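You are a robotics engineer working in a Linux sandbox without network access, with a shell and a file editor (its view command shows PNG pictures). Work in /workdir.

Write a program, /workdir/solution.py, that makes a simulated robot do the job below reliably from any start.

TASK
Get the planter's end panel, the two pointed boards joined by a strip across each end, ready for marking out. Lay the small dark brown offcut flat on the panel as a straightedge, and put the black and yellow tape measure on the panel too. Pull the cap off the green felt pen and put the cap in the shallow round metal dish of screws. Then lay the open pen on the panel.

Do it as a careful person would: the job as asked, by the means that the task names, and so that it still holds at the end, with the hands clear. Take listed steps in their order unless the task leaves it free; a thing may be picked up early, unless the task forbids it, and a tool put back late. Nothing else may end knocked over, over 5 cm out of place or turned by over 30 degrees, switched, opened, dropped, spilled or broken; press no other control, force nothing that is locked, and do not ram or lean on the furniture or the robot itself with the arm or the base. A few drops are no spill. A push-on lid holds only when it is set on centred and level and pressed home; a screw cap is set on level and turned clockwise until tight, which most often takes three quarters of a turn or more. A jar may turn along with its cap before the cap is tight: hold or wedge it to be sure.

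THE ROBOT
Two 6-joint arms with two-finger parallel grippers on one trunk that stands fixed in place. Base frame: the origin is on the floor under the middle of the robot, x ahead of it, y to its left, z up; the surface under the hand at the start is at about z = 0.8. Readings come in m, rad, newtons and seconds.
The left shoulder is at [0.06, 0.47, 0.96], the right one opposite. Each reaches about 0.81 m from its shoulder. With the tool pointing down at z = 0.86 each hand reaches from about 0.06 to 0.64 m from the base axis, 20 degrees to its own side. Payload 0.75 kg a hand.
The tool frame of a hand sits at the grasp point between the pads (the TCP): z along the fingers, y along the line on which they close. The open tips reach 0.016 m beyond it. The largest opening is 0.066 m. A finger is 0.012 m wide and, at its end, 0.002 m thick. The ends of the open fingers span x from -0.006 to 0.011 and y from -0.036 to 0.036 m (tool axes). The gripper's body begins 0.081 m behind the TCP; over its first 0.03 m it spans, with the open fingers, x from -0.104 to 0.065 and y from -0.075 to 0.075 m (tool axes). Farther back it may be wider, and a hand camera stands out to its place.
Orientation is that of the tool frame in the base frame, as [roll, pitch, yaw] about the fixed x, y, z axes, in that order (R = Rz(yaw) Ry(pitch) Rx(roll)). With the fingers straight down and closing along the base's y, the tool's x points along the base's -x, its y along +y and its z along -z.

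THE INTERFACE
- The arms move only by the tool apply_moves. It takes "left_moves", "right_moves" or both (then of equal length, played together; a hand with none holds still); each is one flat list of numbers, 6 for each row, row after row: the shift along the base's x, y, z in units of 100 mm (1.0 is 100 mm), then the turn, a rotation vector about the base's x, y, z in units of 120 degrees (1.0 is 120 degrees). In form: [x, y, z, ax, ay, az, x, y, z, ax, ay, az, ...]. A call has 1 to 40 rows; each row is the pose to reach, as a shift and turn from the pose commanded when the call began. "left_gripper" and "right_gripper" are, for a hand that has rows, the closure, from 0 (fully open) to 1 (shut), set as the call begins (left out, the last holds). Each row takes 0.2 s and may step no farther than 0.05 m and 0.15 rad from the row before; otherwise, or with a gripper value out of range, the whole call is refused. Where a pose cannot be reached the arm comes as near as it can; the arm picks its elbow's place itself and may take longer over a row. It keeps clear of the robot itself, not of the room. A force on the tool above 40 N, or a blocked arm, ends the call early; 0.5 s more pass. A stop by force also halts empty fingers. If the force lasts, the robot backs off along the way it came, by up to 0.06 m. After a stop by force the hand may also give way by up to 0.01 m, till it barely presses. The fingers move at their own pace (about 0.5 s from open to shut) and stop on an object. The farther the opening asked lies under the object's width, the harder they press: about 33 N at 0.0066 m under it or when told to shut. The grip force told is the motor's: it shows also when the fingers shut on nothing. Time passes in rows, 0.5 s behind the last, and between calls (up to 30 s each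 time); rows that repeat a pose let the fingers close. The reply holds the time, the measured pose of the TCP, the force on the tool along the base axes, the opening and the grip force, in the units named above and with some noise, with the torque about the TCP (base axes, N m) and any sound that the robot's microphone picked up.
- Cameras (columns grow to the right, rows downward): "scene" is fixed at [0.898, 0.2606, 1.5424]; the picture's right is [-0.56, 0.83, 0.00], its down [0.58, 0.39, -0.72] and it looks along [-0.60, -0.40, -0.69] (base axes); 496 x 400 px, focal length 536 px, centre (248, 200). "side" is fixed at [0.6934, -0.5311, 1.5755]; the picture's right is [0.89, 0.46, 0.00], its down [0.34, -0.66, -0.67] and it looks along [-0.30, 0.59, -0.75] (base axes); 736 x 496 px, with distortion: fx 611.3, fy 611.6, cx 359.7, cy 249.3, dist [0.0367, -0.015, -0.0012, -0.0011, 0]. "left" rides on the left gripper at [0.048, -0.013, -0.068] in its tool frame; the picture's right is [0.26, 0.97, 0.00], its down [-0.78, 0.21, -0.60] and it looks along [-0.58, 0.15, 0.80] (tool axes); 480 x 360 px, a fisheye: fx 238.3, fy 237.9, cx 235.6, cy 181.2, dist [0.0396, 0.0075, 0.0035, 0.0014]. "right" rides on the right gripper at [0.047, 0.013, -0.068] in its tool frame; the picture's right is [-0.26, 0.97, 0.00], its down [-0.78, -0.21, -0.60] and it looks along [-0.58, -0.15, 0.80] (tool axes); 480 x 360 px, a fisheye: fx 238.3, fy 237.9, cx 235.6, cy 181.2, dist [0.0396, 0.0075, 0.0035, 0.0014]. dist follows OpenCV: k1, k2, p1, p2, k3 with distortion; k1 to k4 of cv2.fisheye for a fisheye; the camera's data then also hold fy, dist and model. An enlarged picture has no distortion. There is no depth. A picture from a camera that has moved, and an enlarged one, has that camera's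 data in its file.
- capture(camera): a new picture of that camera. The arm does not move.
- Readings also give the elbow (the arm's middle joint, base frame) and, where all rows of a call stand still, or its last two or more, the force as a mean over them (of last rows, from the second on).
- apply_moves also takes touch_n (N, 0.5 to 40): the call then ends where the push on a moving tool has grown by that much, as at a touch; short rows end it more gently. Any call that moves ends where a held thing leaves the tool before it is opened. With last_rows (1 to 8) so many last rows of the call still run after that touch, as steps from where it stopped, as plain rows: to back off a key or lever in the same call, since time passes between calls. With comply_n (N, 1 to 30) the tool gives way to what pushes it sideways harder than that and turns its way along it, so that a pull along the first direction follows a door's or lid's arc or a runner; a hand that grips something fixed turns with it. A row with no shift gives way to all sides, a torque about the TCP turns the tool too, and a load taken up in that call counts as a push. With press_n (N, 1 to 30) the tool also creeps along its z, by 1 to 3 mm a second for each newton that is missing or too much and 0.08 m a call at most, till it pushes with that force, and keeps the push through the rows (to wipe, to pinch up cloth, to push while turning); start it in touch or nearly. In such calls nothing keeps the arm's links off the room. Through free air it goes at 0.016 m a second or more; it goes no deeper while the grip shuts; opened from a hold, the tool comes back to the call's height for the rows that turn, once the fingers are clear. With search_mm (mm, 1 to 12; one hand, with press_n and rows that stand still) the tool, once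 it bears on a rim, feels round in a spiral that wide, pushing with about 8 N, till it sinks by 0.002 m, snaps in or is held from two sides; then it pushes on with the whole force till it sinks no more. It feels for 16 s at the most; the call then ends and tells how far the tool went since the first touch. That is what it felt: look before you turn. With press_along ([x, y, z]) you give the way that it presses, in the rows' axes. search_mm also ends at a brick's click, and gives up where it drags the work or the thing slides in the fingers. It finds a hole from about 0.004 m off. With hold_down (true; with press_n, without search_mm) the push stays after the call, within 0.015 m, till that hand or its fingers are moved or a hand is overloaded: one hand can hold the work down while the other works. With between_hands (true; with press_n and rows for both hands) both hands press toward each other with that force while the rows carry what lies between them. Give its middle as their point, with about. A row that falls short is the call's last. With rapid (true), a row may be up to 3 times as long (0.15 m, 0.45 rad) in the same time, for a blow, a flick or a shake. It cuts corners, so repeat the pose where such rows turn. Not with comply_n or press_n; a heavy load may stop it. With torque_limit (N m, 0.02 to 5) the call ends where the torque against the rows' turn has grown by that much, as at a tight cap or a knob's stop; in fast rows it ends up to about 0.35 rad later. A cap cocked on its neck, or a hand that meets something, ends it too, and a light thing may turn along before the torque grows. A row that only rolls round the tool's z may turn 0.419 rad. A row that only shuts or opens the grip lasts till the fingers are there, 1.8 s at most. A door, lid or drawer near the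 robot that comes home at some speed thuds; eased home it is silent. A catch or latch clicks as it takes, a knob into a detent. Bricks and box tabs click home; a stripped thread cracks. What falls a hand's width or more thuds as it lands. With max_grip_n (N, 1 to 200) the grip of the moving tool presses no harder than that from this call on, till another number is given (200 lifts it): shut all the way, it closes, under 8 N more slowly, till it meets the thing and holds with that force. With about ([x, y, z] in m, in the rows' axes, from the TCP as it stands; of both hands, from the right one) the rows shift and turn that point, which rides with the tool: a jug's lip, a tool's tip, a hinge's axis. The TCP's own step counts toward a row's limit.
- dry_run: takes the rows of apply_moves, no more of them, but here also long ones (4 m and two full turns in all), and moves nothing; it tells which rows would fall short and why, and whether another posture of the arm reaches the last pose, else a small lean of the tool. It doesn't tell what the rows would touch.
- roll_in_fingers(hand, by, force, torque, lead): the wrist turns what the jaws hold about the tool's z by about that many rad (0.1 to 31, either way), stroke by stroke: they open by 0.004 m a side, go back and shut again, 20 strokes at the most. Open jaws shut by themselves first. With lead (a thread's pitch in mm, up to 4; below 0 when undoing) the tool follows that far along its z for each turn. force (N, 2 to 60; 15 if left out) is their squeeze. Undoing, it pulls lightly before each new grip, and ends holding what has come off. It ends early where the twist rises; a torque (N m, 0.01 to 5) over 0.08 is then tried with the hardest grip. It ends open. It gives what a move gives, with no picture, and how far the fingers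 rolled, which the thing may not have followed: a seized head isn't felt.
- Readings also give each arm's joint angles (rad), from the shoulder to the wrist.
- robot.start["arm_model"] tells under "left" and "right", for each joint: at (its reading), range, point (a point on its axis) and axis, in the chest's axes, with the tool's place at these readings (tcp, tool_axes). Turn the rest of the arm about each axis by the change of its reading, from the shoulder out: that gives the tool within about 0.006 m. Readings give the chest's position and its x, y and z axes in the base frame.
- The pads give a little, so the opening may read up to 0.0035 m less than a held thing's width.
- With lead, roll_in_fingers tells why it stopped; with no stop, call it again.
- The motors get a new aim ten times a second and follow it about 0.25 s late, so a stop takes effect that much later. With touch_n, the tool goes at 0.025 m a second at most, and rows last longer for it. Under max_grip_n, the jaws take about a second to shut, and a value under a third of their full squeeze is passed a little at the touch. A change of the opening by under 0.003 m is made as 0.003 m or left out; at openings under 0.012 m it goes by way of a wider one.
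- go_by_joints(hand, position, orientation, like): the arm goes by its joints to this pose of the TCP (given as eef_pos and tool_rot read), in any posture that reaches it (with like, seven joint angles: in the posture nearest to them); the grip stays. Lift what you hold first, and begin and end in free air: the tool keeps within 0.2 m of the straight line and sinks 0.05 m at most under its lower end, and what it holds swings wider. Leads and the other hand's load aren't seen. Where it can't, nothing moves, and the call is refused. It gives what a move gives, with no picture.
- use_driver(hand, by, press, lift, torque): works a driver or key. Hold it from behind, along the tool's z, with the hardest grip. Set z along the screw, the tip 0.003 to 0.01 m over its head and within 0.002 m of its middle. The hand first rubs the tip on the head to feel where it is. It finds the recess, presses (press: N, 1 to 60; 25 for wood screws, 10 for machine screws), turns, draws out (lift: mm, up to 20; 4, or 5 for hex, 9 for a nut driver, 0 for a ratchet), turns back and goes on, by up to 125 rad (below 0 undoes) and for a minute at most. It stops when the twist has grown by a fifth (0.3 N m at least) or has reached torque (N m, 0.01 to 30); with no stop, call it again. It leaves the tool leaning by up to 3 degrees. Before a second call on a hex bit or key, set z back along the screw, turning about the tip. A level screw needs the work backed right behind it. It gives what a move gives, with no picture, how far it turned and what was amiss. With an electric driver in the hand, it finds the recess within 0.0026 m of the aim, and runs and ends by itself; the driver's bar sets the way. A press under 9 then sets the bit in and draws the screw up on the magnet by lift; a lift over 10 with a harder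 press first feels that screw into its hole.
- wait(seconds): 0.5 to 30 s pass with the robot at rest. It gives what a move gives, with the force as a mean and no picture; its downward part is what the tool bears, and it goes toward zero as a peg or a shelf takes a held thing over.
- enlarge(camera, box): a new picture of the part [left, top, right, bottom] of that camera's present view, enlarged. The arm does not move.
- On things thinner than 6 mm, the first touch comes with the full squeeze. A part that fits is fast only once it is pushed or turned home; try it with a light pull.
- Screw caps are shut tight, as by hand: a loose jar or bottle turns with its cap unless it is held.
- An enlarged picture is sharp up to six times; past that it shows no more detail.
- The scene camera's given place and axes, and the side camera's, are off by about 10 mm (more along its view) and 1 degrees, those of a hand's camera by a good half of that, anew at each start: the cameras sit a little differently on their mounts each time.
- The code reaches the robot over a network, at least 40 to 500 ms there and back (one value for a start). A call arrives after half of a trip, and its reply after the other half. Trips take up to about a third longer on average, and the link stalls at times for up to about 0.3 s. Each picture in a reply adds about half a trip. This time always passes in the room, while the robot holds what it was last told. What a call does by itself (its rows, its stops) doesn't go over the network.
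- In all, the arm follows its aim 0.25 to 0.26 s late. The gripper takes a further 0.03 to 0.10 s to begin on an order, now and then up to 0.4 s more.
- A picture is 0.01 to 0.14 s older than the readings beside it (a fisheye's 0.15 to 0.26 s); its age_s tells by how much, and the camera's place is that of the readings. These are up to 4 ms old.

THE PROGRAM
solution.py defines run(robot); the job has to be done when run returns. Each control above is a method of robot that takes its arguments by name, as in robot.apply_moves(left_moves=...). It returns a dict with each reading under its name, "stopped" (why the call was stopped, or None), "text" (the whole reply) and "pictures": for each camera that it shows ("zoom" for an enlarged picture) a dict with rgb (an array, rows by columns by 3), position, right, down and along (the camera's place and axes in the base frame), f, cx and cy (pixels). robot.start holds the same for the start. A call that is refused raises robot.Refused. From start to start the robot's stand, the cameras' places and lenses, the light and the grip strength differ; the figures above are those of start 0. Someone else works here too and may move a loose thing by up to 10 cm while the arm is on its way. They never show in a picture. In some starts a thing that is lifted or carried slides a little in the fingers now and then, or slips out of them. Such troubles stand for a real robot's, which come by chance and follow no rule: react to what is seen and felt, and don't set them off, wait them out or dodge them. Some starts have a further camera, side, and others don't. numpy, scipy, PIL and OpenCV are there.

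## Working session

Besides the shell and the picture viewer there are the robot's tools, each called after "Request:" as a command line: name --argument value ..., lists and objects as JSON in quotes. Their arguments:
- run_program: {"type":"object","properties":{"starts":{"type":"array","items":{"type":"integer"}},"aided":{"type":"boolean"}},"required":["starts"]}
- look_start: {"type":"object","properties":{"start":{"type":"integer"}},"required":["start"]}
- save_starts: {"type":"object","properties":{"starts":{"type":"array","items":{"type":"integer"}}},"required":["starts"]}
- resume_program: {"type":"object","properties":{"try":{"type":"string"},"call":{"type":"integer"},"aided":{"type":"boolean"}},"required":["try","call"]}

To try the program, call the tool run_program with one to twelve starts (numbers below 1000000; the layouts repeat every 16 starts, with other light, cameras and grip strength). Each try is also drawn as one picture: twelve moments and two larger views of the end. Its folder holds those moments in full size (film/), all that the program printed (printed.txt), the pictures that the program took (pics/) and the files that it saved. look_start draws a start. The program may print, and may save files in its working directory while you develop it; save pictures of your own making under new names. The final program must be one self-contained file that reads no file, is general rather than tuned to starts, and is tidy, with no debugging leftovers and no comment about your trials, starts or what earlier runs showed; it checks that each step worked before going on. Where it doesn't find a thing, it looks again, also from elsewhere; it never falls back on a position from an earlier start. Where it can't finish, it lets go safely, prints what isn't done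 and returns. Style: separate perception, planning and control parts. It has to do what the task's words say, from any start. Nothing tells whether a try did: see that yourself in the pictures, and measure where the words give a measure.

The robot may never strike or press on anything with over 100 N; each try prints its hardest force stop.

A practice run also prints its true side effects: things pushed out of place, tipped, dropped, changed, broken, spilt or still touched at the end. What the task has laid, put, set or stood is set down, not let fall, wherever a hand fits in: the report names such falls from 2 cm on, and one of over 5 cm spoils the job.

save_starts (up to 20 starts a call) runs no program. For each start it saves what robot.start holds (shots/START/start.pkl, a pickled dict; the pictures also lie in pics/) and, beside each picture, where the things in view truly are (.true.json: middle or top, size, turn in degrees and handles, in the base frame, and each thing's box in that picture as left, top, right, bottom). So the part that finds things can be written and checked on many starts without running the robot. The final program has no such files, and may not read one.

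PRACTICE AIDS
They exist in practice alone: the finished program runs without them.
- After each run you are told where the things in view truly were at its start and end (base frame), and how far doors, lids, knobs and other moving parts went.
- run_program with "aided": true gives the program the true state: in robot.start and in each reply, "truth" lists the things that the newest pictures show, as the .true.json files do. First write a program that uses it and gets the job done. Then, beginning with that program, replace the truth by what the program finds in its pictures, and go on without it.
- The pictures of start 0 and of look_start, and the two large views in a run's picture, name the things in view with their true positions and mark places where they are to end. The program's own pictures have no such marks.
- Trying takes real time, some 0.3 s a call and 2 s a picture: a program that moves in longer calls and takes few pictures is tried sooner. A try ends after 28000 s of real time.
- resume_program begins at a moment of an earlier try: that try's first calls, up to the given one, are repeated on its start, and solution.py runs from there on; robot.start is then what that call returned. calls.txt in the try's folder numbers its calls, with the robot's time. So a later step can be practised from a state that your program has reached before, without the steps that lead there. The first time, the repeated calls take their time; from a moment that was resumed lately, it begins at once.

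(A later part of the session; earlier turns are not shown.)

View /workdir/pics/all_scene.png

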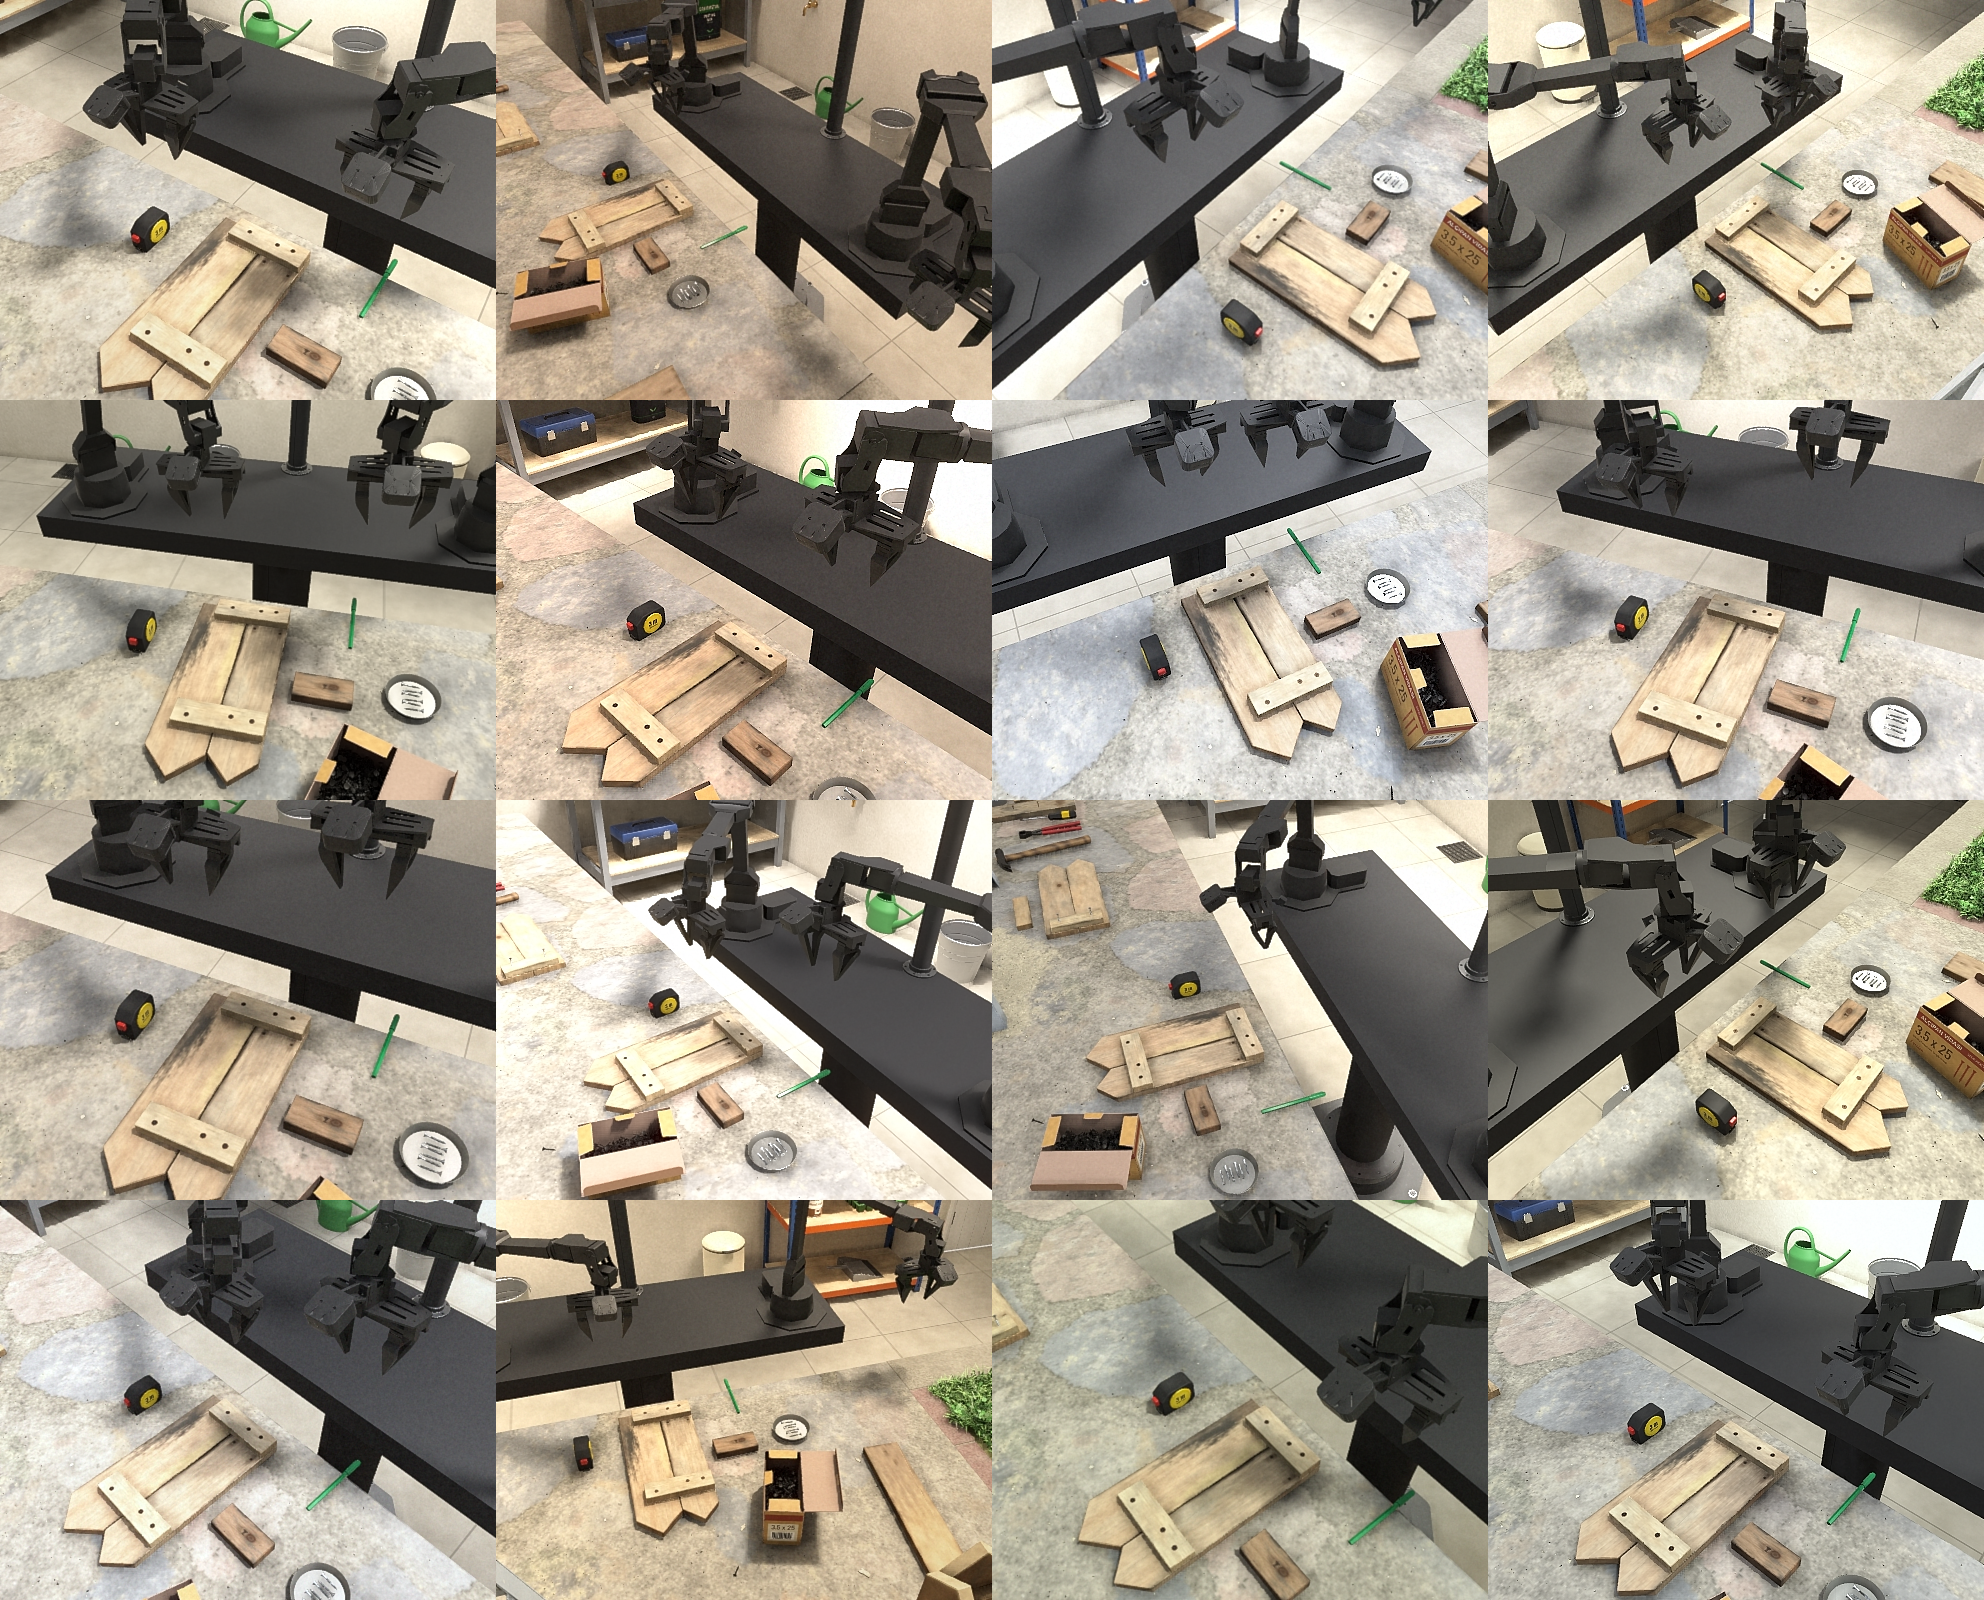

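View /workdir/pics/all_side.png

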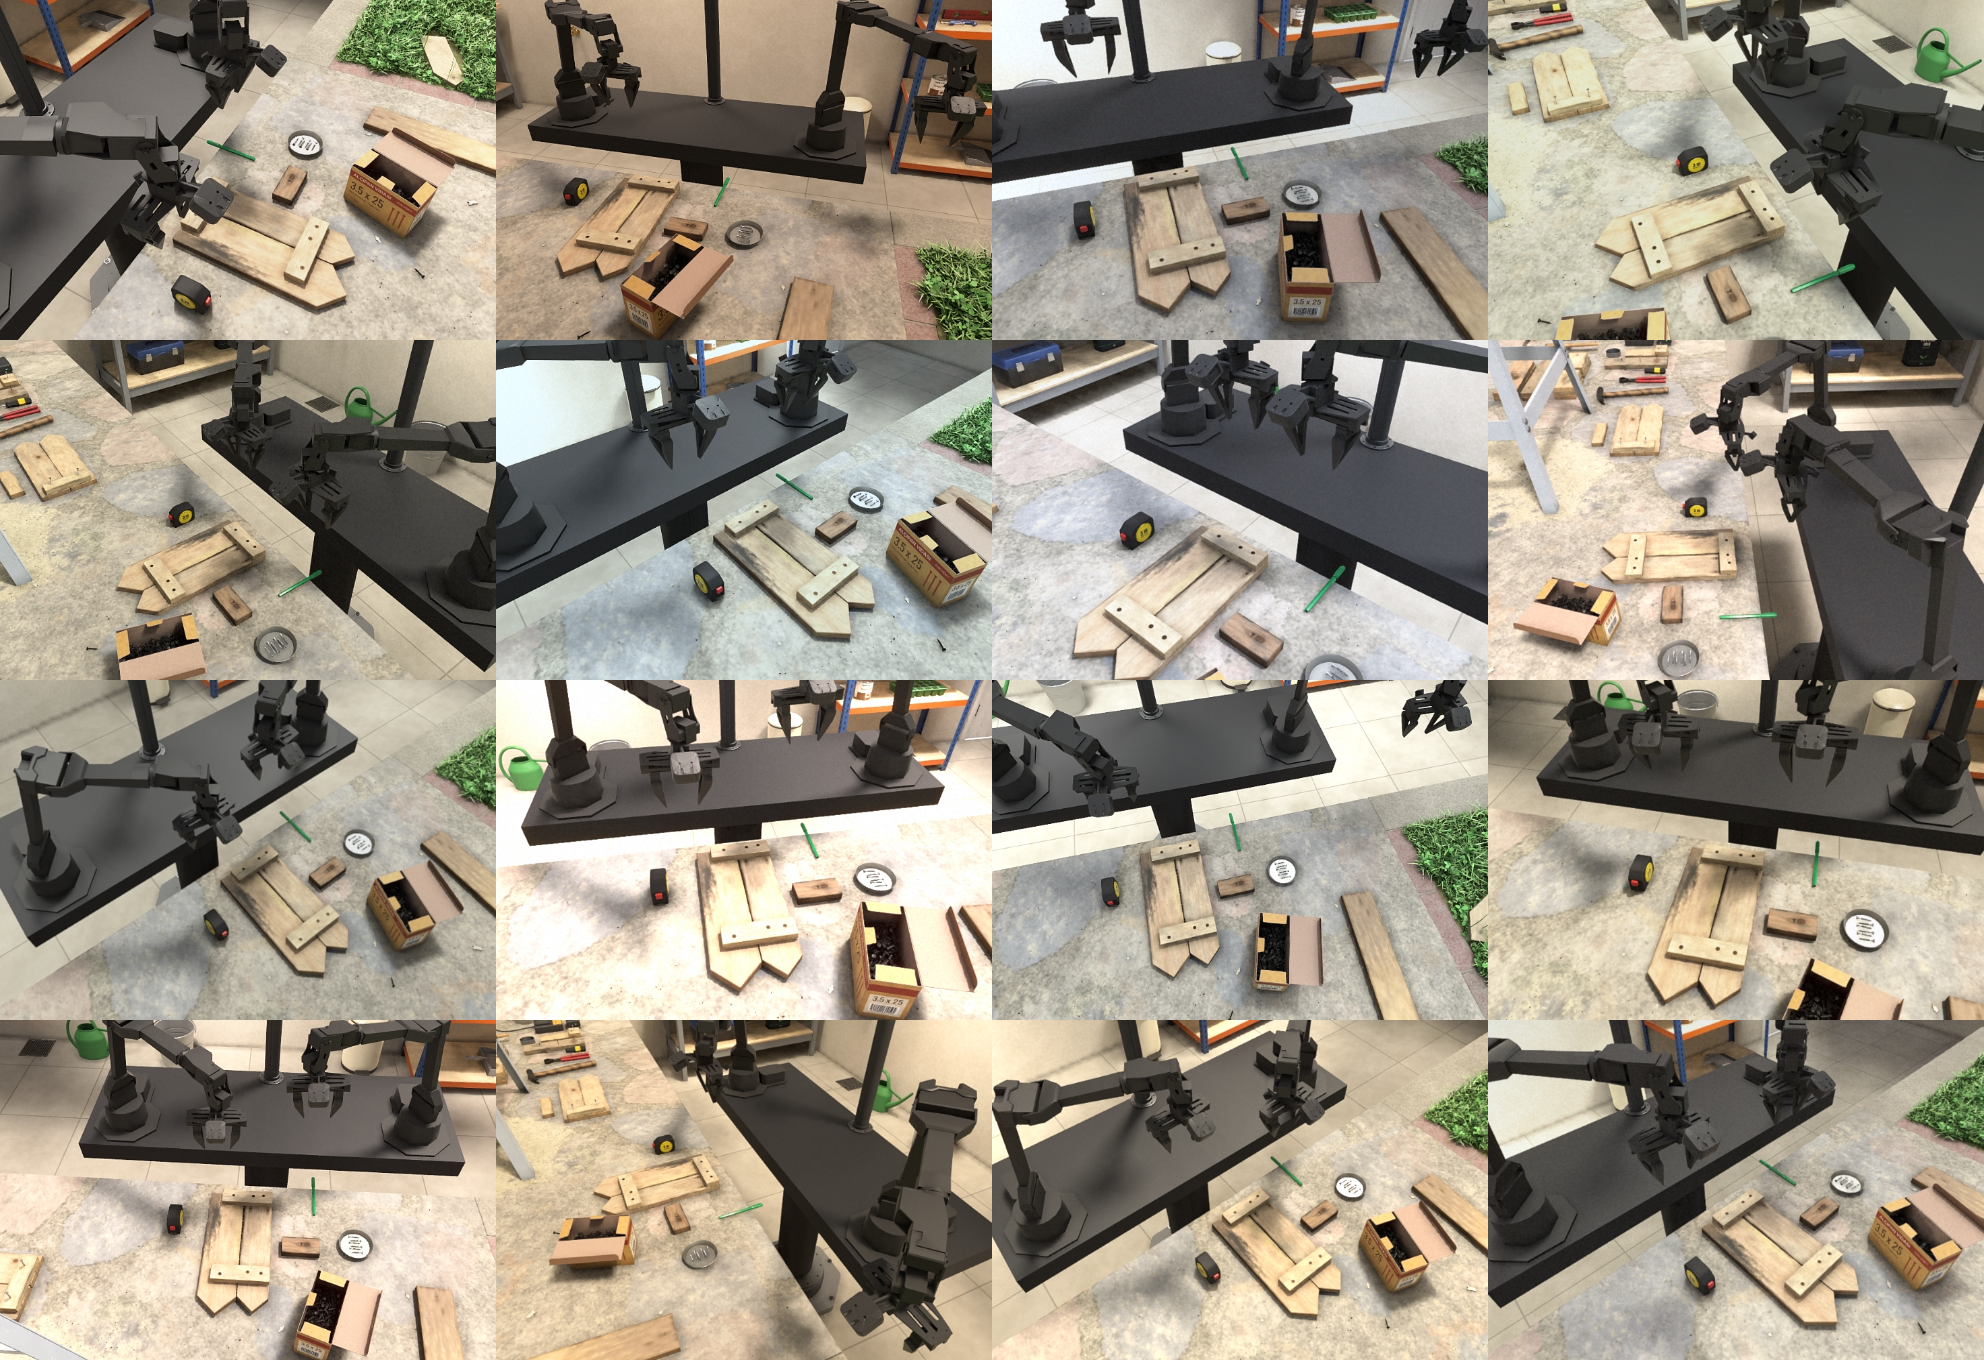

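```bash
mkdir -p /workdir/dev && cd /workdir && cat > dev/base.py <<'E'
import numpy as np, cv2, pickle, time
from scipy.spatial.transform import Rotation as Rot
def pose(r,h): return np.array(r[h+'_eef_pos']), Rot.from_euler('xyz',r[h+'_tool_rot']).as_matrix()
def down(yaw=0,tilt=0):
    return Rot.from_euler('z',yaw,degrees=True).as_matrix()@Rot.from_euler('y',-tilt,degrees=True).as_matrix()@np.diag([-1.,1,-1])
def rows(p,R,p1,R1,step=0.03,turn=0.1,hold=1,n=None):
    d=np.array(p1)-p; w=Rot.from_matrix(R1@R.T).as_rotvec()
    n=n or max(1,int(np.ceil(max(np.linalg.norm(d)/step,np.linalg.norm(w)/turn))))
    out=[]
    for i in list(range(1,n+1))+[n]*hold:
        out+=list(d*i/n/0.1)+list(w*i/n/np.radians(120))
    return [float(x) for x in out]
def proj(p,X):
    q=np.array([p['right'],p['down'],p['along']])@(np.array(X)-p['position'])
    return p['cx']+p['f']*q[0]/q[2],p['cy']+p['f']*q[1]/q[2]
E
cat dev/base.py > solution.py && cat >> solution.py <<'E'
def run(robot):
    r=robot.start
    print([a for a in dir(robot) if not a.startswith('_')])
    print(r.keys())
    def zoom(cam,X,s):
        u,v=proj(robot.start['pictures'][cam],X)
        z=robot.enlarge(camera=cam,box=[int(u-s),int(v-s),int(u+s),int(v+s)])
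        print(z['text'],{k:(v if k!='rgb' else v.shape) for k,v in z['pictures']['zoom'].items()}, z.keys())
    zoom('side',[0.31,0.142,0.8],50)
    zoom('side',[0.48,0.25,0.8],45)
    def go(h,p1,R1,**k):
        nonlocal r
        p,R=pose(r,h)
        t=time.time()
        r=robot.apply_moves(**{h+'_moves':rows(p,R,p1,R1)},**k)
        p,R=pose(r,h)
        print(h,'err',np.round((p-p1)*1000,1),np.round(Rot.from_matrix(R@R1.T).as_rotvec(degrees=True),2),r[h+'_ft_force'],r['time_s'],list(r['pictures']),r['stopped'],time.time()-t)
    go('left',[0.35,0.2,0.93],down(90,0))
    print(r['text'])
    zoom('scene',[0.35,0.2,1.02],110)
    zoom('side',[0.35,0.2,1.02],100)
    for i in range(4): go('left',[0.35,0.2,0.93],down(90,0))
    go('left',[0.26,0.142,0.88],down(0,0))
    for i in range(3): go('left',[0.26,0.142,0.88],down(0,0))
    go('left',[0.26,0.142,0.88],down(0,0),left_gripper=1.0)
    robot.capture(camera='left')
    print(r['text'])
    p,R=pose(r,'left')
    print(robot.dry_run(left_moves=rows(p,R,[0.26,0.142,0.81],down(0,35),hold=0))['text'])
    print(robot.dry_run(left_moves=rows(p,R,[0.26,0.142,0.81],down(0,55),hold=0))['text'])
    print(robot.dry_run(left_moves=rows(p,R,[0.5,-0.05,0.83],down(0,0),hold=0)))
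E
```

```text
(no output)
```

Request:
run_program --starts '[0]' --aided true

```text
start 0: the program crashed; ended at 5 s after 4 calls; force stops 0; side effects: none; picture: runs/002_start0/film.png
truly, at the start (base frame, m): dark offcut middle [0.5, 0.1, 0.81], turned -90.0 degrees; planter end panel middle [0.52, -0.07, 0.819], turned 0.0 degrees; tape measure middle [0.44, -0.25, 0.827], turned 0.0 degrees; felt pen middle [0.32, 0.142, 0.804], turned -91.0 degrees; tape lock middle [0.478, -0.25, 0.833], slid to -0.0 (shut 0.0, open 0.008); tape hook middle [0.45, -0.25, 0.806], slid to -0.0 (shut 0.0, open 0.056); pen cap middle [0.261, 0.142, 0.805], turned -91.0 degrees; wood screw middle [0.455, 0.249, 0.807], turned -12.0 degrees; wood screw middle [0.474, 0.249, 0.807], turned -12.0 degrees; wood screw middle [0.467, 0.251, 0.807], turned 168.0 degrees; screw dish middle [0.48, 0.25, 0.808], turned -90.0 degrees; wood screw middle [0.493, 0.249, 0.807], turned -12.0 degrees; wood screw middle [0.486, 0.251, 0.807], turned 168.0 degrees; wood chip middle [0.628, -0.222, 0.801], turned -30.0 degrees; wood screw middle [0.505, 0.251, 0.807], turned 168.0 degrees; brown screw box left flap middle [0.648, 0.164, 0.91], turned to 6.0 degrees (shut 0.0, open 110.0)
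truly, at the end (base frame, m): dark offcut middle [0.5, 0.1, 0.81], turned -90.0 degrees; planter end panel middle [0.52, -0.07, 0.819], turned 0.0 degrees; tape measure middle [0.44, -0.25, 0.827], turned 0.0 degrees; felt pen middle [0.32, 0.142, 0.804], turned -91.0 degrees; pen cap middle [0.261, 0.142, 0.805], turned -91.0 degrees; wood screw middle [0.455, 0.249, 0.807], turned -12.0 degrees; wood screw middle [0.467, 0.251, 0.807], turned 168.0 degrees; wood screw middle [0.474, 0.249, 0.807], turned -12.0 degrees; tape lock middle [0.478, -0.25, 0.833], slid to -0.0 (shut 0.0, open 0.008); screw dish middle [0.48, 0.25, 0.808], turned -90.0 degrees; wood screw middle [0.486, 0.251, 0.807], turned 168.0 degrees; wood screw middle [0.493, 0.249, 0.807], turned -12.0 degrees; tape hook middle [0.45, -0.25, 0.806], slid to -0.0 (shut 0.0, open 0.056); wood screw middle [0.505, 0.251, 0.807], turned 168.0 degrees; wood chip middle [0.628, -0.222, 0.801], turned -30.0 degrees; brown screw box left flap middle [0.648, 0.164, 0.91], turned to 6.0 degrees (shut 0.0, open 110.0)
truly, parts that move: tape lock slides from 0 (shut) to 8 (open) mm: -0 at the start, -0 to -0 on the way, -0 at the end; tape hook slides from 0 (shut) to 56 (open) mm: -0 at the start, -0 to -0 on the way, -0 at the end; brown screw box left flap turns from 0 (shut) to 110 (open) degrees: 6 at the start, 6 to 6 on the way, 6 at the end
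ip_force', 'right_joint angles', 'right_elbow', 'chest position', 'chest axes', 'truth', 'pictures', 'arm_model'])
5.00 times; it has an f, cx and cy of its own {'position': array([ 0.6934, -0.5311,  1.5755]), 'right': array([0.8895, 0.4569, 0.    ]), 'down': array([ 0.3405, -0.6629, -0.6668]), 'along': array([-0.3046,  0.5931, -0.7453]), 'f': 3055.3, 'cx': 466.1, 'cy': 420.7, 'age_s': 0.038, 'rgb': (499, 736, 3)} dict_keys(['stopped', 'text', '5.00 times; it has an f, cx and cy of its own', 'truth', 'pictures'])
5.55 times; it has an f, cx and cy of its own {'position': array([ 0.6934, -0.5311,  1.5755]), 'right': array([0.8895, 0.4569, 0.    ]), 'down': array([ 0.3405, -0.6629, -0.6668]), 'along': array([-0.3046,  0.5931, -0.7453]), 'f': 3394.2, 'cx': -144.0, 'cy': 478.2, 'age_s': 0.017, 'rgb': (499, 736, 3)} dict_keys(['stopped', 'text', '5.55 times; it has an f, cx and cy of its own', 'truth', 'pictures'])
left err [-0.5 -0.3 -6.2] [ 2.41  0.82 -0.57] [11.3, -12.2, -0.3] 4.3 [] None 0.8793308734893799
time_s: 4.3
left_eef_pos: [0.3495, 0.1997, 0.9238]
left_tool_rot: [3.127, 0.042, -1.581]
left_ft_force: [11.3, -12.2, -0.3]
left_ft_torque: [0.24, 0.22, -0.02]
left_width: 0.0659
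left_grip_force: 0.1
left_joint angles: [0.761, 0.23, 0.0, 1.733, -0.021, 1.216, 2.328]
left_elbow: [0.152, 0.383, 1.238]
right_eef_pos: [0.4114, -0.2378, 1.0052]
right_tool_rot: [-3.133, -0.01, -3.14]
right_ft_force: [-3.7, -3.0, -2.6]
right_ft_torque: [0.14, -0.2, 0.01]
right_width: 0.0659
right_grip_force: 0.1
right_joint angles: [0.585, 0.227, 0.0, 1.456, 0.0, 1.471, 0.581]
right_elbow: [0.165, -0.401, 1.2391]
left joints allow a turn about the tool's z of: [5.411, -0.698]
chest position: [0.0001, -0.0, 0.9598]
chest axes: [[1.0, 0.0, 0.0], [0.0, 1.0, 0.0], [0.0, 0.0, 1.0]]
Traceback (most recent call last):
  File "solution.py", line 35, in run
    zoom('scene',[0.35,0.2,1.02],110)
    ~~~~^^^^^^^^^^^^^^^^^^^^^^^^^^^^^
  File "solution.py", line 22, in zoom
    z=robot.enlarge(camera=cam,box=[int(u-s),int(v-s),int(u+s),int(v+s)])
Refused: 548 is not a number from 0 to 496
```

```bash
cd /workdir && python3 - <<'E'
s=open('solution.py').read()
s=s.replace("z=robot.enlarge(camera=cam,box=[int(u-s),int(v-s),int(u+s),int(v+s)])","H,W=robot.start['pictures'][cam]['rgb'].shape[:2]; u=np.clip(u,s,W-s); v=np.clip(v,s,H-s); z=robot.enlarge(camera=cam,box=[int(u-s),int(v-s),int(u+s),int(v+s)])")
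s=s.replace("print(z['text'],{k:(v if k!='rgb' else v.shape) for k,v in z['pictures']['zoom'].items()}, z.keys())","")
s=s.replace("print(r['text'])","").replace("print(r.keys())","")
open('solution.py','w').write(s)
E
ls runs/002_start0 runs/002_start0/*; cat runs/002_start0/calls.txt | cut -c1-200; head -2 runs/002_start0/printed.txt
```

```text
runs/002_start0/calls.txt
runs/002_start0/film.png
runs/002_start0/printed.txt
runs/002_start0/solution.py

runs/002_start0:
calls.txt
film
film.png
pics
printed.txt
solution.py

runs/002_start0/film:
00_0s.png
01_0s.png
02_0s.png
03_0s.png
04_0s.png
05_0s.png
06_5s.png
07_5s.png
08_5s.png
09_5s.png
10_5s.png
11_5s.png

runs/002_start0/pics:
000_left.json
000_left.png
000_right.json
000_right.png
000_scene.json
000_scene.png
000_side.json
000_side.png
001_zoom.json
001_zoom.png
002_zoom.json
002_zoom.png
1 0.1 s enlarge
2 0.3 s enlarge
3 4.3 s apply_moves
['Refused', 'start']
dict_keys(['stopped', 'text', 'time_s', 'left_eef_pos', 'left_tool_rot', 'left_ft_force', 'left_ft_torque', 'left_width', 'left_grip_force', 'left_joint angles', 'left_elbow', 'right_eef_pos', 'right_tool_rot', 'right_ft_force', 'right_ft_torque', 'right_width', 'right_grip_force', 'right_joint angles', 'right_elbow', 'chest position', 'chest axes', 'truth', 'pictures', 'arm_model'])
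```

Request:
run_program --starts '[0]' --aided true

```text
start 0: the program ran to its end; ended at 17 s after 18 calls; force stops 0; side effects: none; picture: runs/003_start0/film.png
truly, at the start (base frame, m): dark offcut middle [0.5, 0.1, 0.81], turned -90.0 degrees; planter end panel middle [0.52, -0.07, 0.819], turned 0.0 degrees; tape measure middle [0.44, -0.25, 0.827], turned 0.0 degrees; felt pen middle [0.32, 0.142, 0.804], turned -91.0 degrees; tape lock middle [0.478, -0.25, 0.833], slid to -0.0 (shut 0.0, open 0.008); tape hook middle [0.45, -0.25, 0.806], slid to -0.0 (shut 0.0, open 0.056); pen cap middle [0.261, 0.142, 0.805], turned -91.0 degrees; wood screw middle [0.455, 0.249, 0.807], turned -12.0 degrees; wood screw middle [0.474, 0.249, 0.807], turned -12.0 degrees; wood screw middle [0.467, 0.251, 0.807], turned 168.0 degrees; screw dish middle [0.48, 0.25, 0.808], turned -90.0 degrees; wood screw middle [0.493, 0.249, 0.807], turned -12.0 degrees; wood screw middle [0.486, 0.251, 0.807], turned 168.0 degrees; wood chip middle [0.628, -0.222, 0.801], turned -30.0 degrees; wood screw middle [0.505, 0.251, 0.807], turned 168.0 degrees; brown screw box left flap middle [0.648, 0.164, 0.91], turned to 6.0 degrees (shut 0.0, open 110.0)
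truly, at the end (base frame, m): dark offcut middle [0.5, 0.1, 0.81], turned -90.0 degrees; planter end panel middle [0.52, -0.07, 0.819], turned 0.0 degrees; tape measure middle [0.44, -0.25, 0.827], turned 0.0 degrees; felt pen middle [0.32, 0.142, 0.804], turned -91.0 degrees; pen cap middle [0.261, 0.142, 0.805], turned -91.0 degrees; tape lock middle [0.478, -0.25, 0.833], slid to -0.0 (shut 0.0, open 0.008); tape hook middle [0.45, -0.25, 0.806], slid to -0.0 (shut 0.0, open 0.056); wood screw middle [0.455, 0.249, 0.807], turned -12.0 degrees; wood screw middle [0.467, 0.251, 0.807], turned 168.0 degrees; wood screw middle [0.474, 0.249, 0.807], turned -12.0 degrees; screw dish middle [0.48, 0.25, 0.808], turned -90.0 degrees; wood screw middle [0.486, 0.251, 0.807], turned 168.0 degrees; wood screw middle [0.493, 0.249, 0.807], turned -12.0 degrees; wood screw middle [0.505, 0.251, 0.807], turned 168.0 degrees; wood chip middle [0.628, -0.222, 0.801], turned -30.0 degrees; brown screw box left flap middle [0.648, 0.164, 0.91], turned to 6.0 degrees (shut 0.0, open 110.0)
truly, parts that move: tape lock slides from 0 (shut) to 8 (open) mm: -0 at the start, -0 to -0 on the way, -0 at the end; tape hook slides from 0 (shut) to 56 (open) mm: -0 at the start, -0 to -0 on the way, -0 at the end; brown screw box left flap turns from 0 (shut) to 110 (open) degrees: 6 at the start, 6 to 6 on the way, 6 at the end
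and 0.0 rad; no clear posture reaches the last pose from here)', 'truth': [{'name': 'dark offcut', 'centre': [0.5, 0.1, 0.81], 'size': [0.102, 0.05, 0.021], 'yaw': -90.0, 'tilt': 0, 'foot_top_z': [0.8, 0.821]}, {'name': 'planter end panel', 'centre': [0.52, -0.07, 0.819], 'size': [0.373, 0.179, 0.036], 'yaw': 0.0, 'tilt': 0, 'foot_top_z': [0.8, 0.837]}, {'name': 'tape measure', 'centre': [0.44, -0.25, 0.827], 'size': [0.069, 0.034, 0.054], 'yaw': 0.0, 'tilt': 0, 'foot_top_z': [0.8, 0.854]}, {'name': 'felt pen', 'centre': [0.32, 0.142, 0.804], 'size': [0.009, 0.008, 0.13], 'yaw': -91.0, 'tilt': 90, 'foot_top_z': [0.798, 0.81]}, {'name': 'pen cap', 'centre': [0.261, 0.142, 0.805], 'size': [0.012, 0.01, 0.037], 'yaw': -91.0, 'tilt': 90, 'foot_top_z': [0.797, 0.812]}, {'name': 'tape lock', 'centre': [0.478, -0.25, 0.833], 'handles': [[0.481, -0.25, 0.834]], 'moves': 'slides', 'axis': [0.0, 0.0, 1.0], 'now': -0.0, 'shut_open': [0.0, 0.008]}, {'name': 'tape hook', 'centre': [0.45, -0.25, 0.806], 'handles': [[0.476, -0.25, 0.805]], 'moves': 'slides', 'axis': [1.0, 0.0, -0.02], 'now': -0.0, 'shut_open': [0.0, 0.056]}, {'name': 'wood screw', 'centre': [0.455, 0.249, 0.807], 'size': [0.008, 0.008, 0.032], 'yaw': -12.0, 'tilt': 86, 'foot_top_z': [0.8, 0.813]}, {'name': 'wood screw', 'centre': [0.467, 0.251, 0.807], 'size': [0.008, 0.008, 0.032], 'yaw': 168.0, 'tilt': 86, 'foot_top_z': [0.8, 0.813]}, {'name': 'wood screw', 'centre': [0.474, 0.249, 0.807], 'size': [0.008, 0.008, 0.032], 'yaw': -12.0, 'tilt': 86, 'foot_top_z': [0.8, 0.813]}, {'name': 'screw dish', 'centre': [0.48, 0.25, 0.808], 'size': [0.092, 0.09, 0.015], 'yaw': -90.0, 'tilt': 0, 'foot_top_z': [0.8, 0.815]}, {'name': 'wood screw', 'centre': [0.486, 0.251, 0.807], 'size': [0.008, 0.008, 0.032], 'yaw': 168.0, 'tilt':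 86, 'foot_top_z': [0.8, 0.813]}, {'name': 'wood screw', 'centre': [0.493, 0.249, 0.807], 'size': [0.008, 0.008, 0.032], 'yaw': -12.0, 'tilt': 86, 'foot_top_z': [0.8, 0.813]}, {'name': 'wood screw', 'centre': [0.505, 0.251, 0.807], 'size': [0.008, 0.008, 0.032], 'yaw': 168.0, 'tilt': 86, 'foot_top_z': [0.8, 0.813]}, {'name': 'wood chip', 'centre': [0.628, -0.222, 0.801], 'size': [0.009, 0.006, 0.002], 'yaw': -30.0, 'tilt': 0, 'foot_top_z': [0.8, 0.802]}, {'name': 'brown screw box left flap', 'centre': [0.648, 0.164, 0.91], 'handles': [[0.656, 0.161, 0.91]], 'moves': 'turns', 'axis': [-0.32, -0.95, 0.0], 'pivot': [0.636, 0.168, 0.908], 'now': 6.0, 'shut_open': [0.0, 110.0]}], 'pictures': {}}
```

```bash
cd /workdir && grep -v -E "^(left|right|chest)_?[a-z_ ]*:" runs/003_start0/printed.txt | cut -c1-900; ls runs/003_start0/pics; python3 - <<'E'
import cv2,numpy as np,glob
fs=sorted(glob.glob('/workdir/runs/003_start0/pics/*zoom.png'))+sorted(glob.glob('/workdir/runs/003_start0/pics/*left.png'))
ims=[cv2.imread(f) for f in fs]
print([i.shape for i in ims])
ims=[cv2.resize(i,(int(i.shape[1]*500/i.shape[0]),500)) for i in ims]
ims=[np.pad(i,((0,0),(0,740-i.shape[1]),(0,0))) for i in ims]
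cv2.imwrite('/workdir/pics/a.png',np.vstack([np.hstack(ims[r*2:r*2+2]) for r in range(3)]))
E
```

```text
['Refused', 'start']
left err [-1.3 -0.6 -5.5] [ 2.29  0.54 -0.4 ] [10.1, -11.2, -0.8] 4.3 [] None 0.8653528690338135
left err [ 0.2  0.8 -0.1] [ 0.23 -0.09  0.22] [11.6, -10.6, 0.3] 5.7 [] None 0.2524433135986328
left err [-0.3  0.1  0.4] [-0.29 -0.03  0.22] [9.0, -10.3, -1.3] 6.7 [] None 0.2531394958496094
left err [-0.2  0.2  0.5] [-0.29 -0.03  0.22] [9.7, -7.5, -0.6] 7.8 [] None 0.22337961196899414
left err [-0.8  0.8  0.5] [-0.17  0.21 -0.07] [0.3, -0.9, -5.7] 8.8 [] None 0.22705841064453125
left err [ 4.3 -0.1 13. ] [-1.24  0.97  0.1 ] [1.7, -0.8, 6.7] 12.8 [] None 0.8082313537597656
left err [ 0.5 -0.2 -0.3] [-0.32  0.23 -0.09] [0.6, 1.2, 4.5] 13.8 [] None 0.29741621017456055
left err [-0.6 -0.5 -0.5] [ 0.09 -0.23 -0.09] [-1.1, 3.6, 3.0] 14.8 [] None 0.2192699909210205
left err [-0.9 -0.2 -0.7] [ 0.09 -0.11 -0.09] [-0.3, 0.5, 3.5] 15.8 [] None 0.21872735023498535
left err [-2.1  0.7 -1. ] [ 0.21  0.4  -0.21] [-0.8, -0.9, 3.2] 16.9 [] None 0.23269009590148926
every row is in reach
{'stopped': None, 'text': 'left hand would fall short: row 9, 10, 11 (row 9: joint 2 at its end (1 is at the shoulder); short by 0.028 m and 0.0 rad; no clear posture reaches the last pose from here)', 'left hand would fall short': 'row 9, 10, 11 (row 9: joint 2 at its end (1 is at the shoulder); short by 0.028 m and 0.0 rad; no clear posture reaches the last pose from here)', 'truth': [{'name': 'dark offcut', 'centre': [0.5, 0.1, 0.81], 'size': [0.102, 0.05, 0.021], 'yaw': -90.0, 'tilt': 0, 'foot_top_z': [0.8, 0.821]}, {'name': 'planter end panel', 'centre': [0.52, -0.07, 0.819], 'size': [0.373, 0.179, 0.036], 'yaw': 0.0, 'tilt': 0, 'foot_top_z': [0.8, 0.837]}, {'name': 'tape measure',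 'centre': [0.44, -0.25, 0.827], 'size': [0.069, 0.034, 0.054], 'yaw': 0.0, 'tilt': 0, 'foot_top_z': [0.8, 0.854]}, {'name': 'felt pen', 'centre': [0.32, 0.142, 0.804], 'size': [0.009, 0.008, 0.13], 'yaw':
000_left.json
000_left.png
000_right.json
000_right.png
000_scene.json
000_scene.png
000_side.json
000_side.png
001_zoom.json
001_zoom.png
002_zoom.json
002_zoom.png
004_zoom.json
004_zoom.png
005_zoom.json
005_zoom.png
017_left.json
017_left.png
[(499, 736, 3), (499, 736, 3), (400, 496, 3), (499, 736, 3), (360, 480, 3), (360, 480, 3)]
```

View /workdir/pics/a.png

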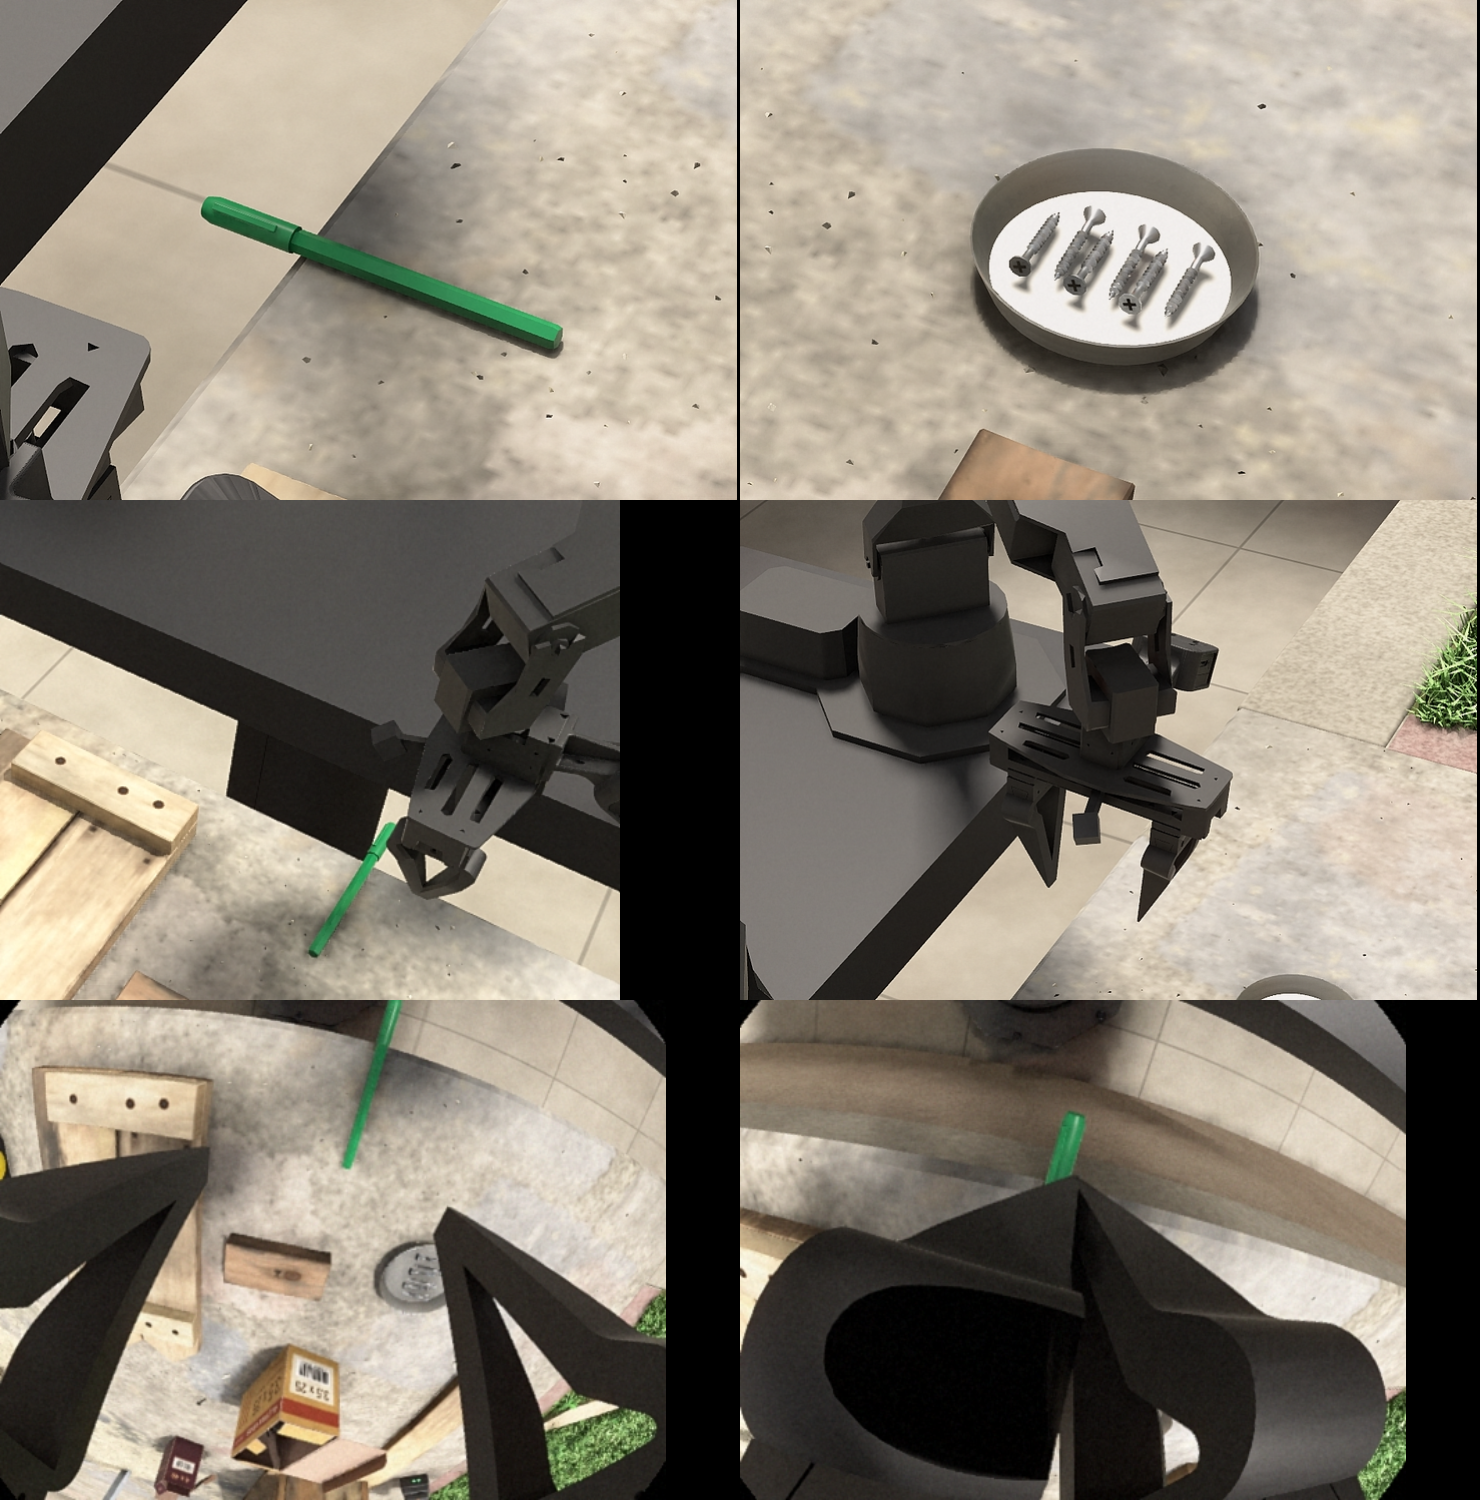

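```bash
cd /workdir && cat dev/base.py > solution.py && cat >> solution.py <<'E'
def run(robot):
    r=robot.start; log=[]
    def snap(cam):
        z=robot.capture(camera=cam)
        log.append(dict(cam=cam,pic=z['pictures'][cam],read={k:v for k,v in r.items() if k not in('pictures','text','truth')},keys=list(z.keys())))
    def go(h,p1,R1,rep=2,**k):
        nonlocal r
        for i in range(rep):
            p,R=pose(r,h)
            r=robot.apply_moves(**{h+'_moves':rows(p,R,p1,R1,0.04,0.13,hold=1)},**k)
        p,R=pose(r,h)
        print(h,p1,'err',np.round((p-p1)*1000,1),np.round(Rot.from_matrix(R@R1.T).as_rotvec(degrees=True),1),r['stopped'])
    go('right',[0.33,-0.45,1.05],down(),1)
    go('left',[0.33,0.5,1.05],down(),1)
    snap('scene'); snap('side')
    for P in [(0.40,0.25,1.00,0,0),(0.42,0.14,0.95,0,0),(0.50,0.27,0.92,0,0),(0.50,0.15,0.87,-90,20),(0.45,0.0,0.92,-60,30),(0.40,0.12,0.90,-90,30),(0.40,0.12,0.90,-90,0),(0.33,0.19,0.86,0,0),(0.33,0.19,0.86,0,30),(0.36,0.2,0.90,90,0),(0.36,0.25,0.90,0,0)]:
        go('left',list(P[:3]),down(*P[3:])); snap('left')
    for g in(0.33,0.66,1.0):
        go('left',list(P[:3]),down(*P[3:]),left_gripper=g); snap('left')
    go('left',[0.33,0.5,1.05],down(),1,left_gripper=0)
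    for P in [(0.40,-0.25,1.00,0,0),(0.46,-0.22,0.90,0,0),(0.46,-0.22,0.90,0,20),(0.48,-0.06,0.92,45,30),(0.36,0.04,0.92,90,35),(0.36,-0.05,0.92,90,0),(0.36,-0.15,0.92,-90,0),(0.40,-0.3,0.90,0,0)]:
        go('right',list(P[:3]),down(*P[3:])); snap('right')
    for g in(0.33,0.66,1.0):
        go('right',list(P[:3]),down(*P[3:]),right_gripper=g); snap('right')
    print(log[-1]['keys'])
    pickle.dump(dict(log=log,start=robot.start),open('log.pkl','wb'))
E
```

```text
(no output)
```

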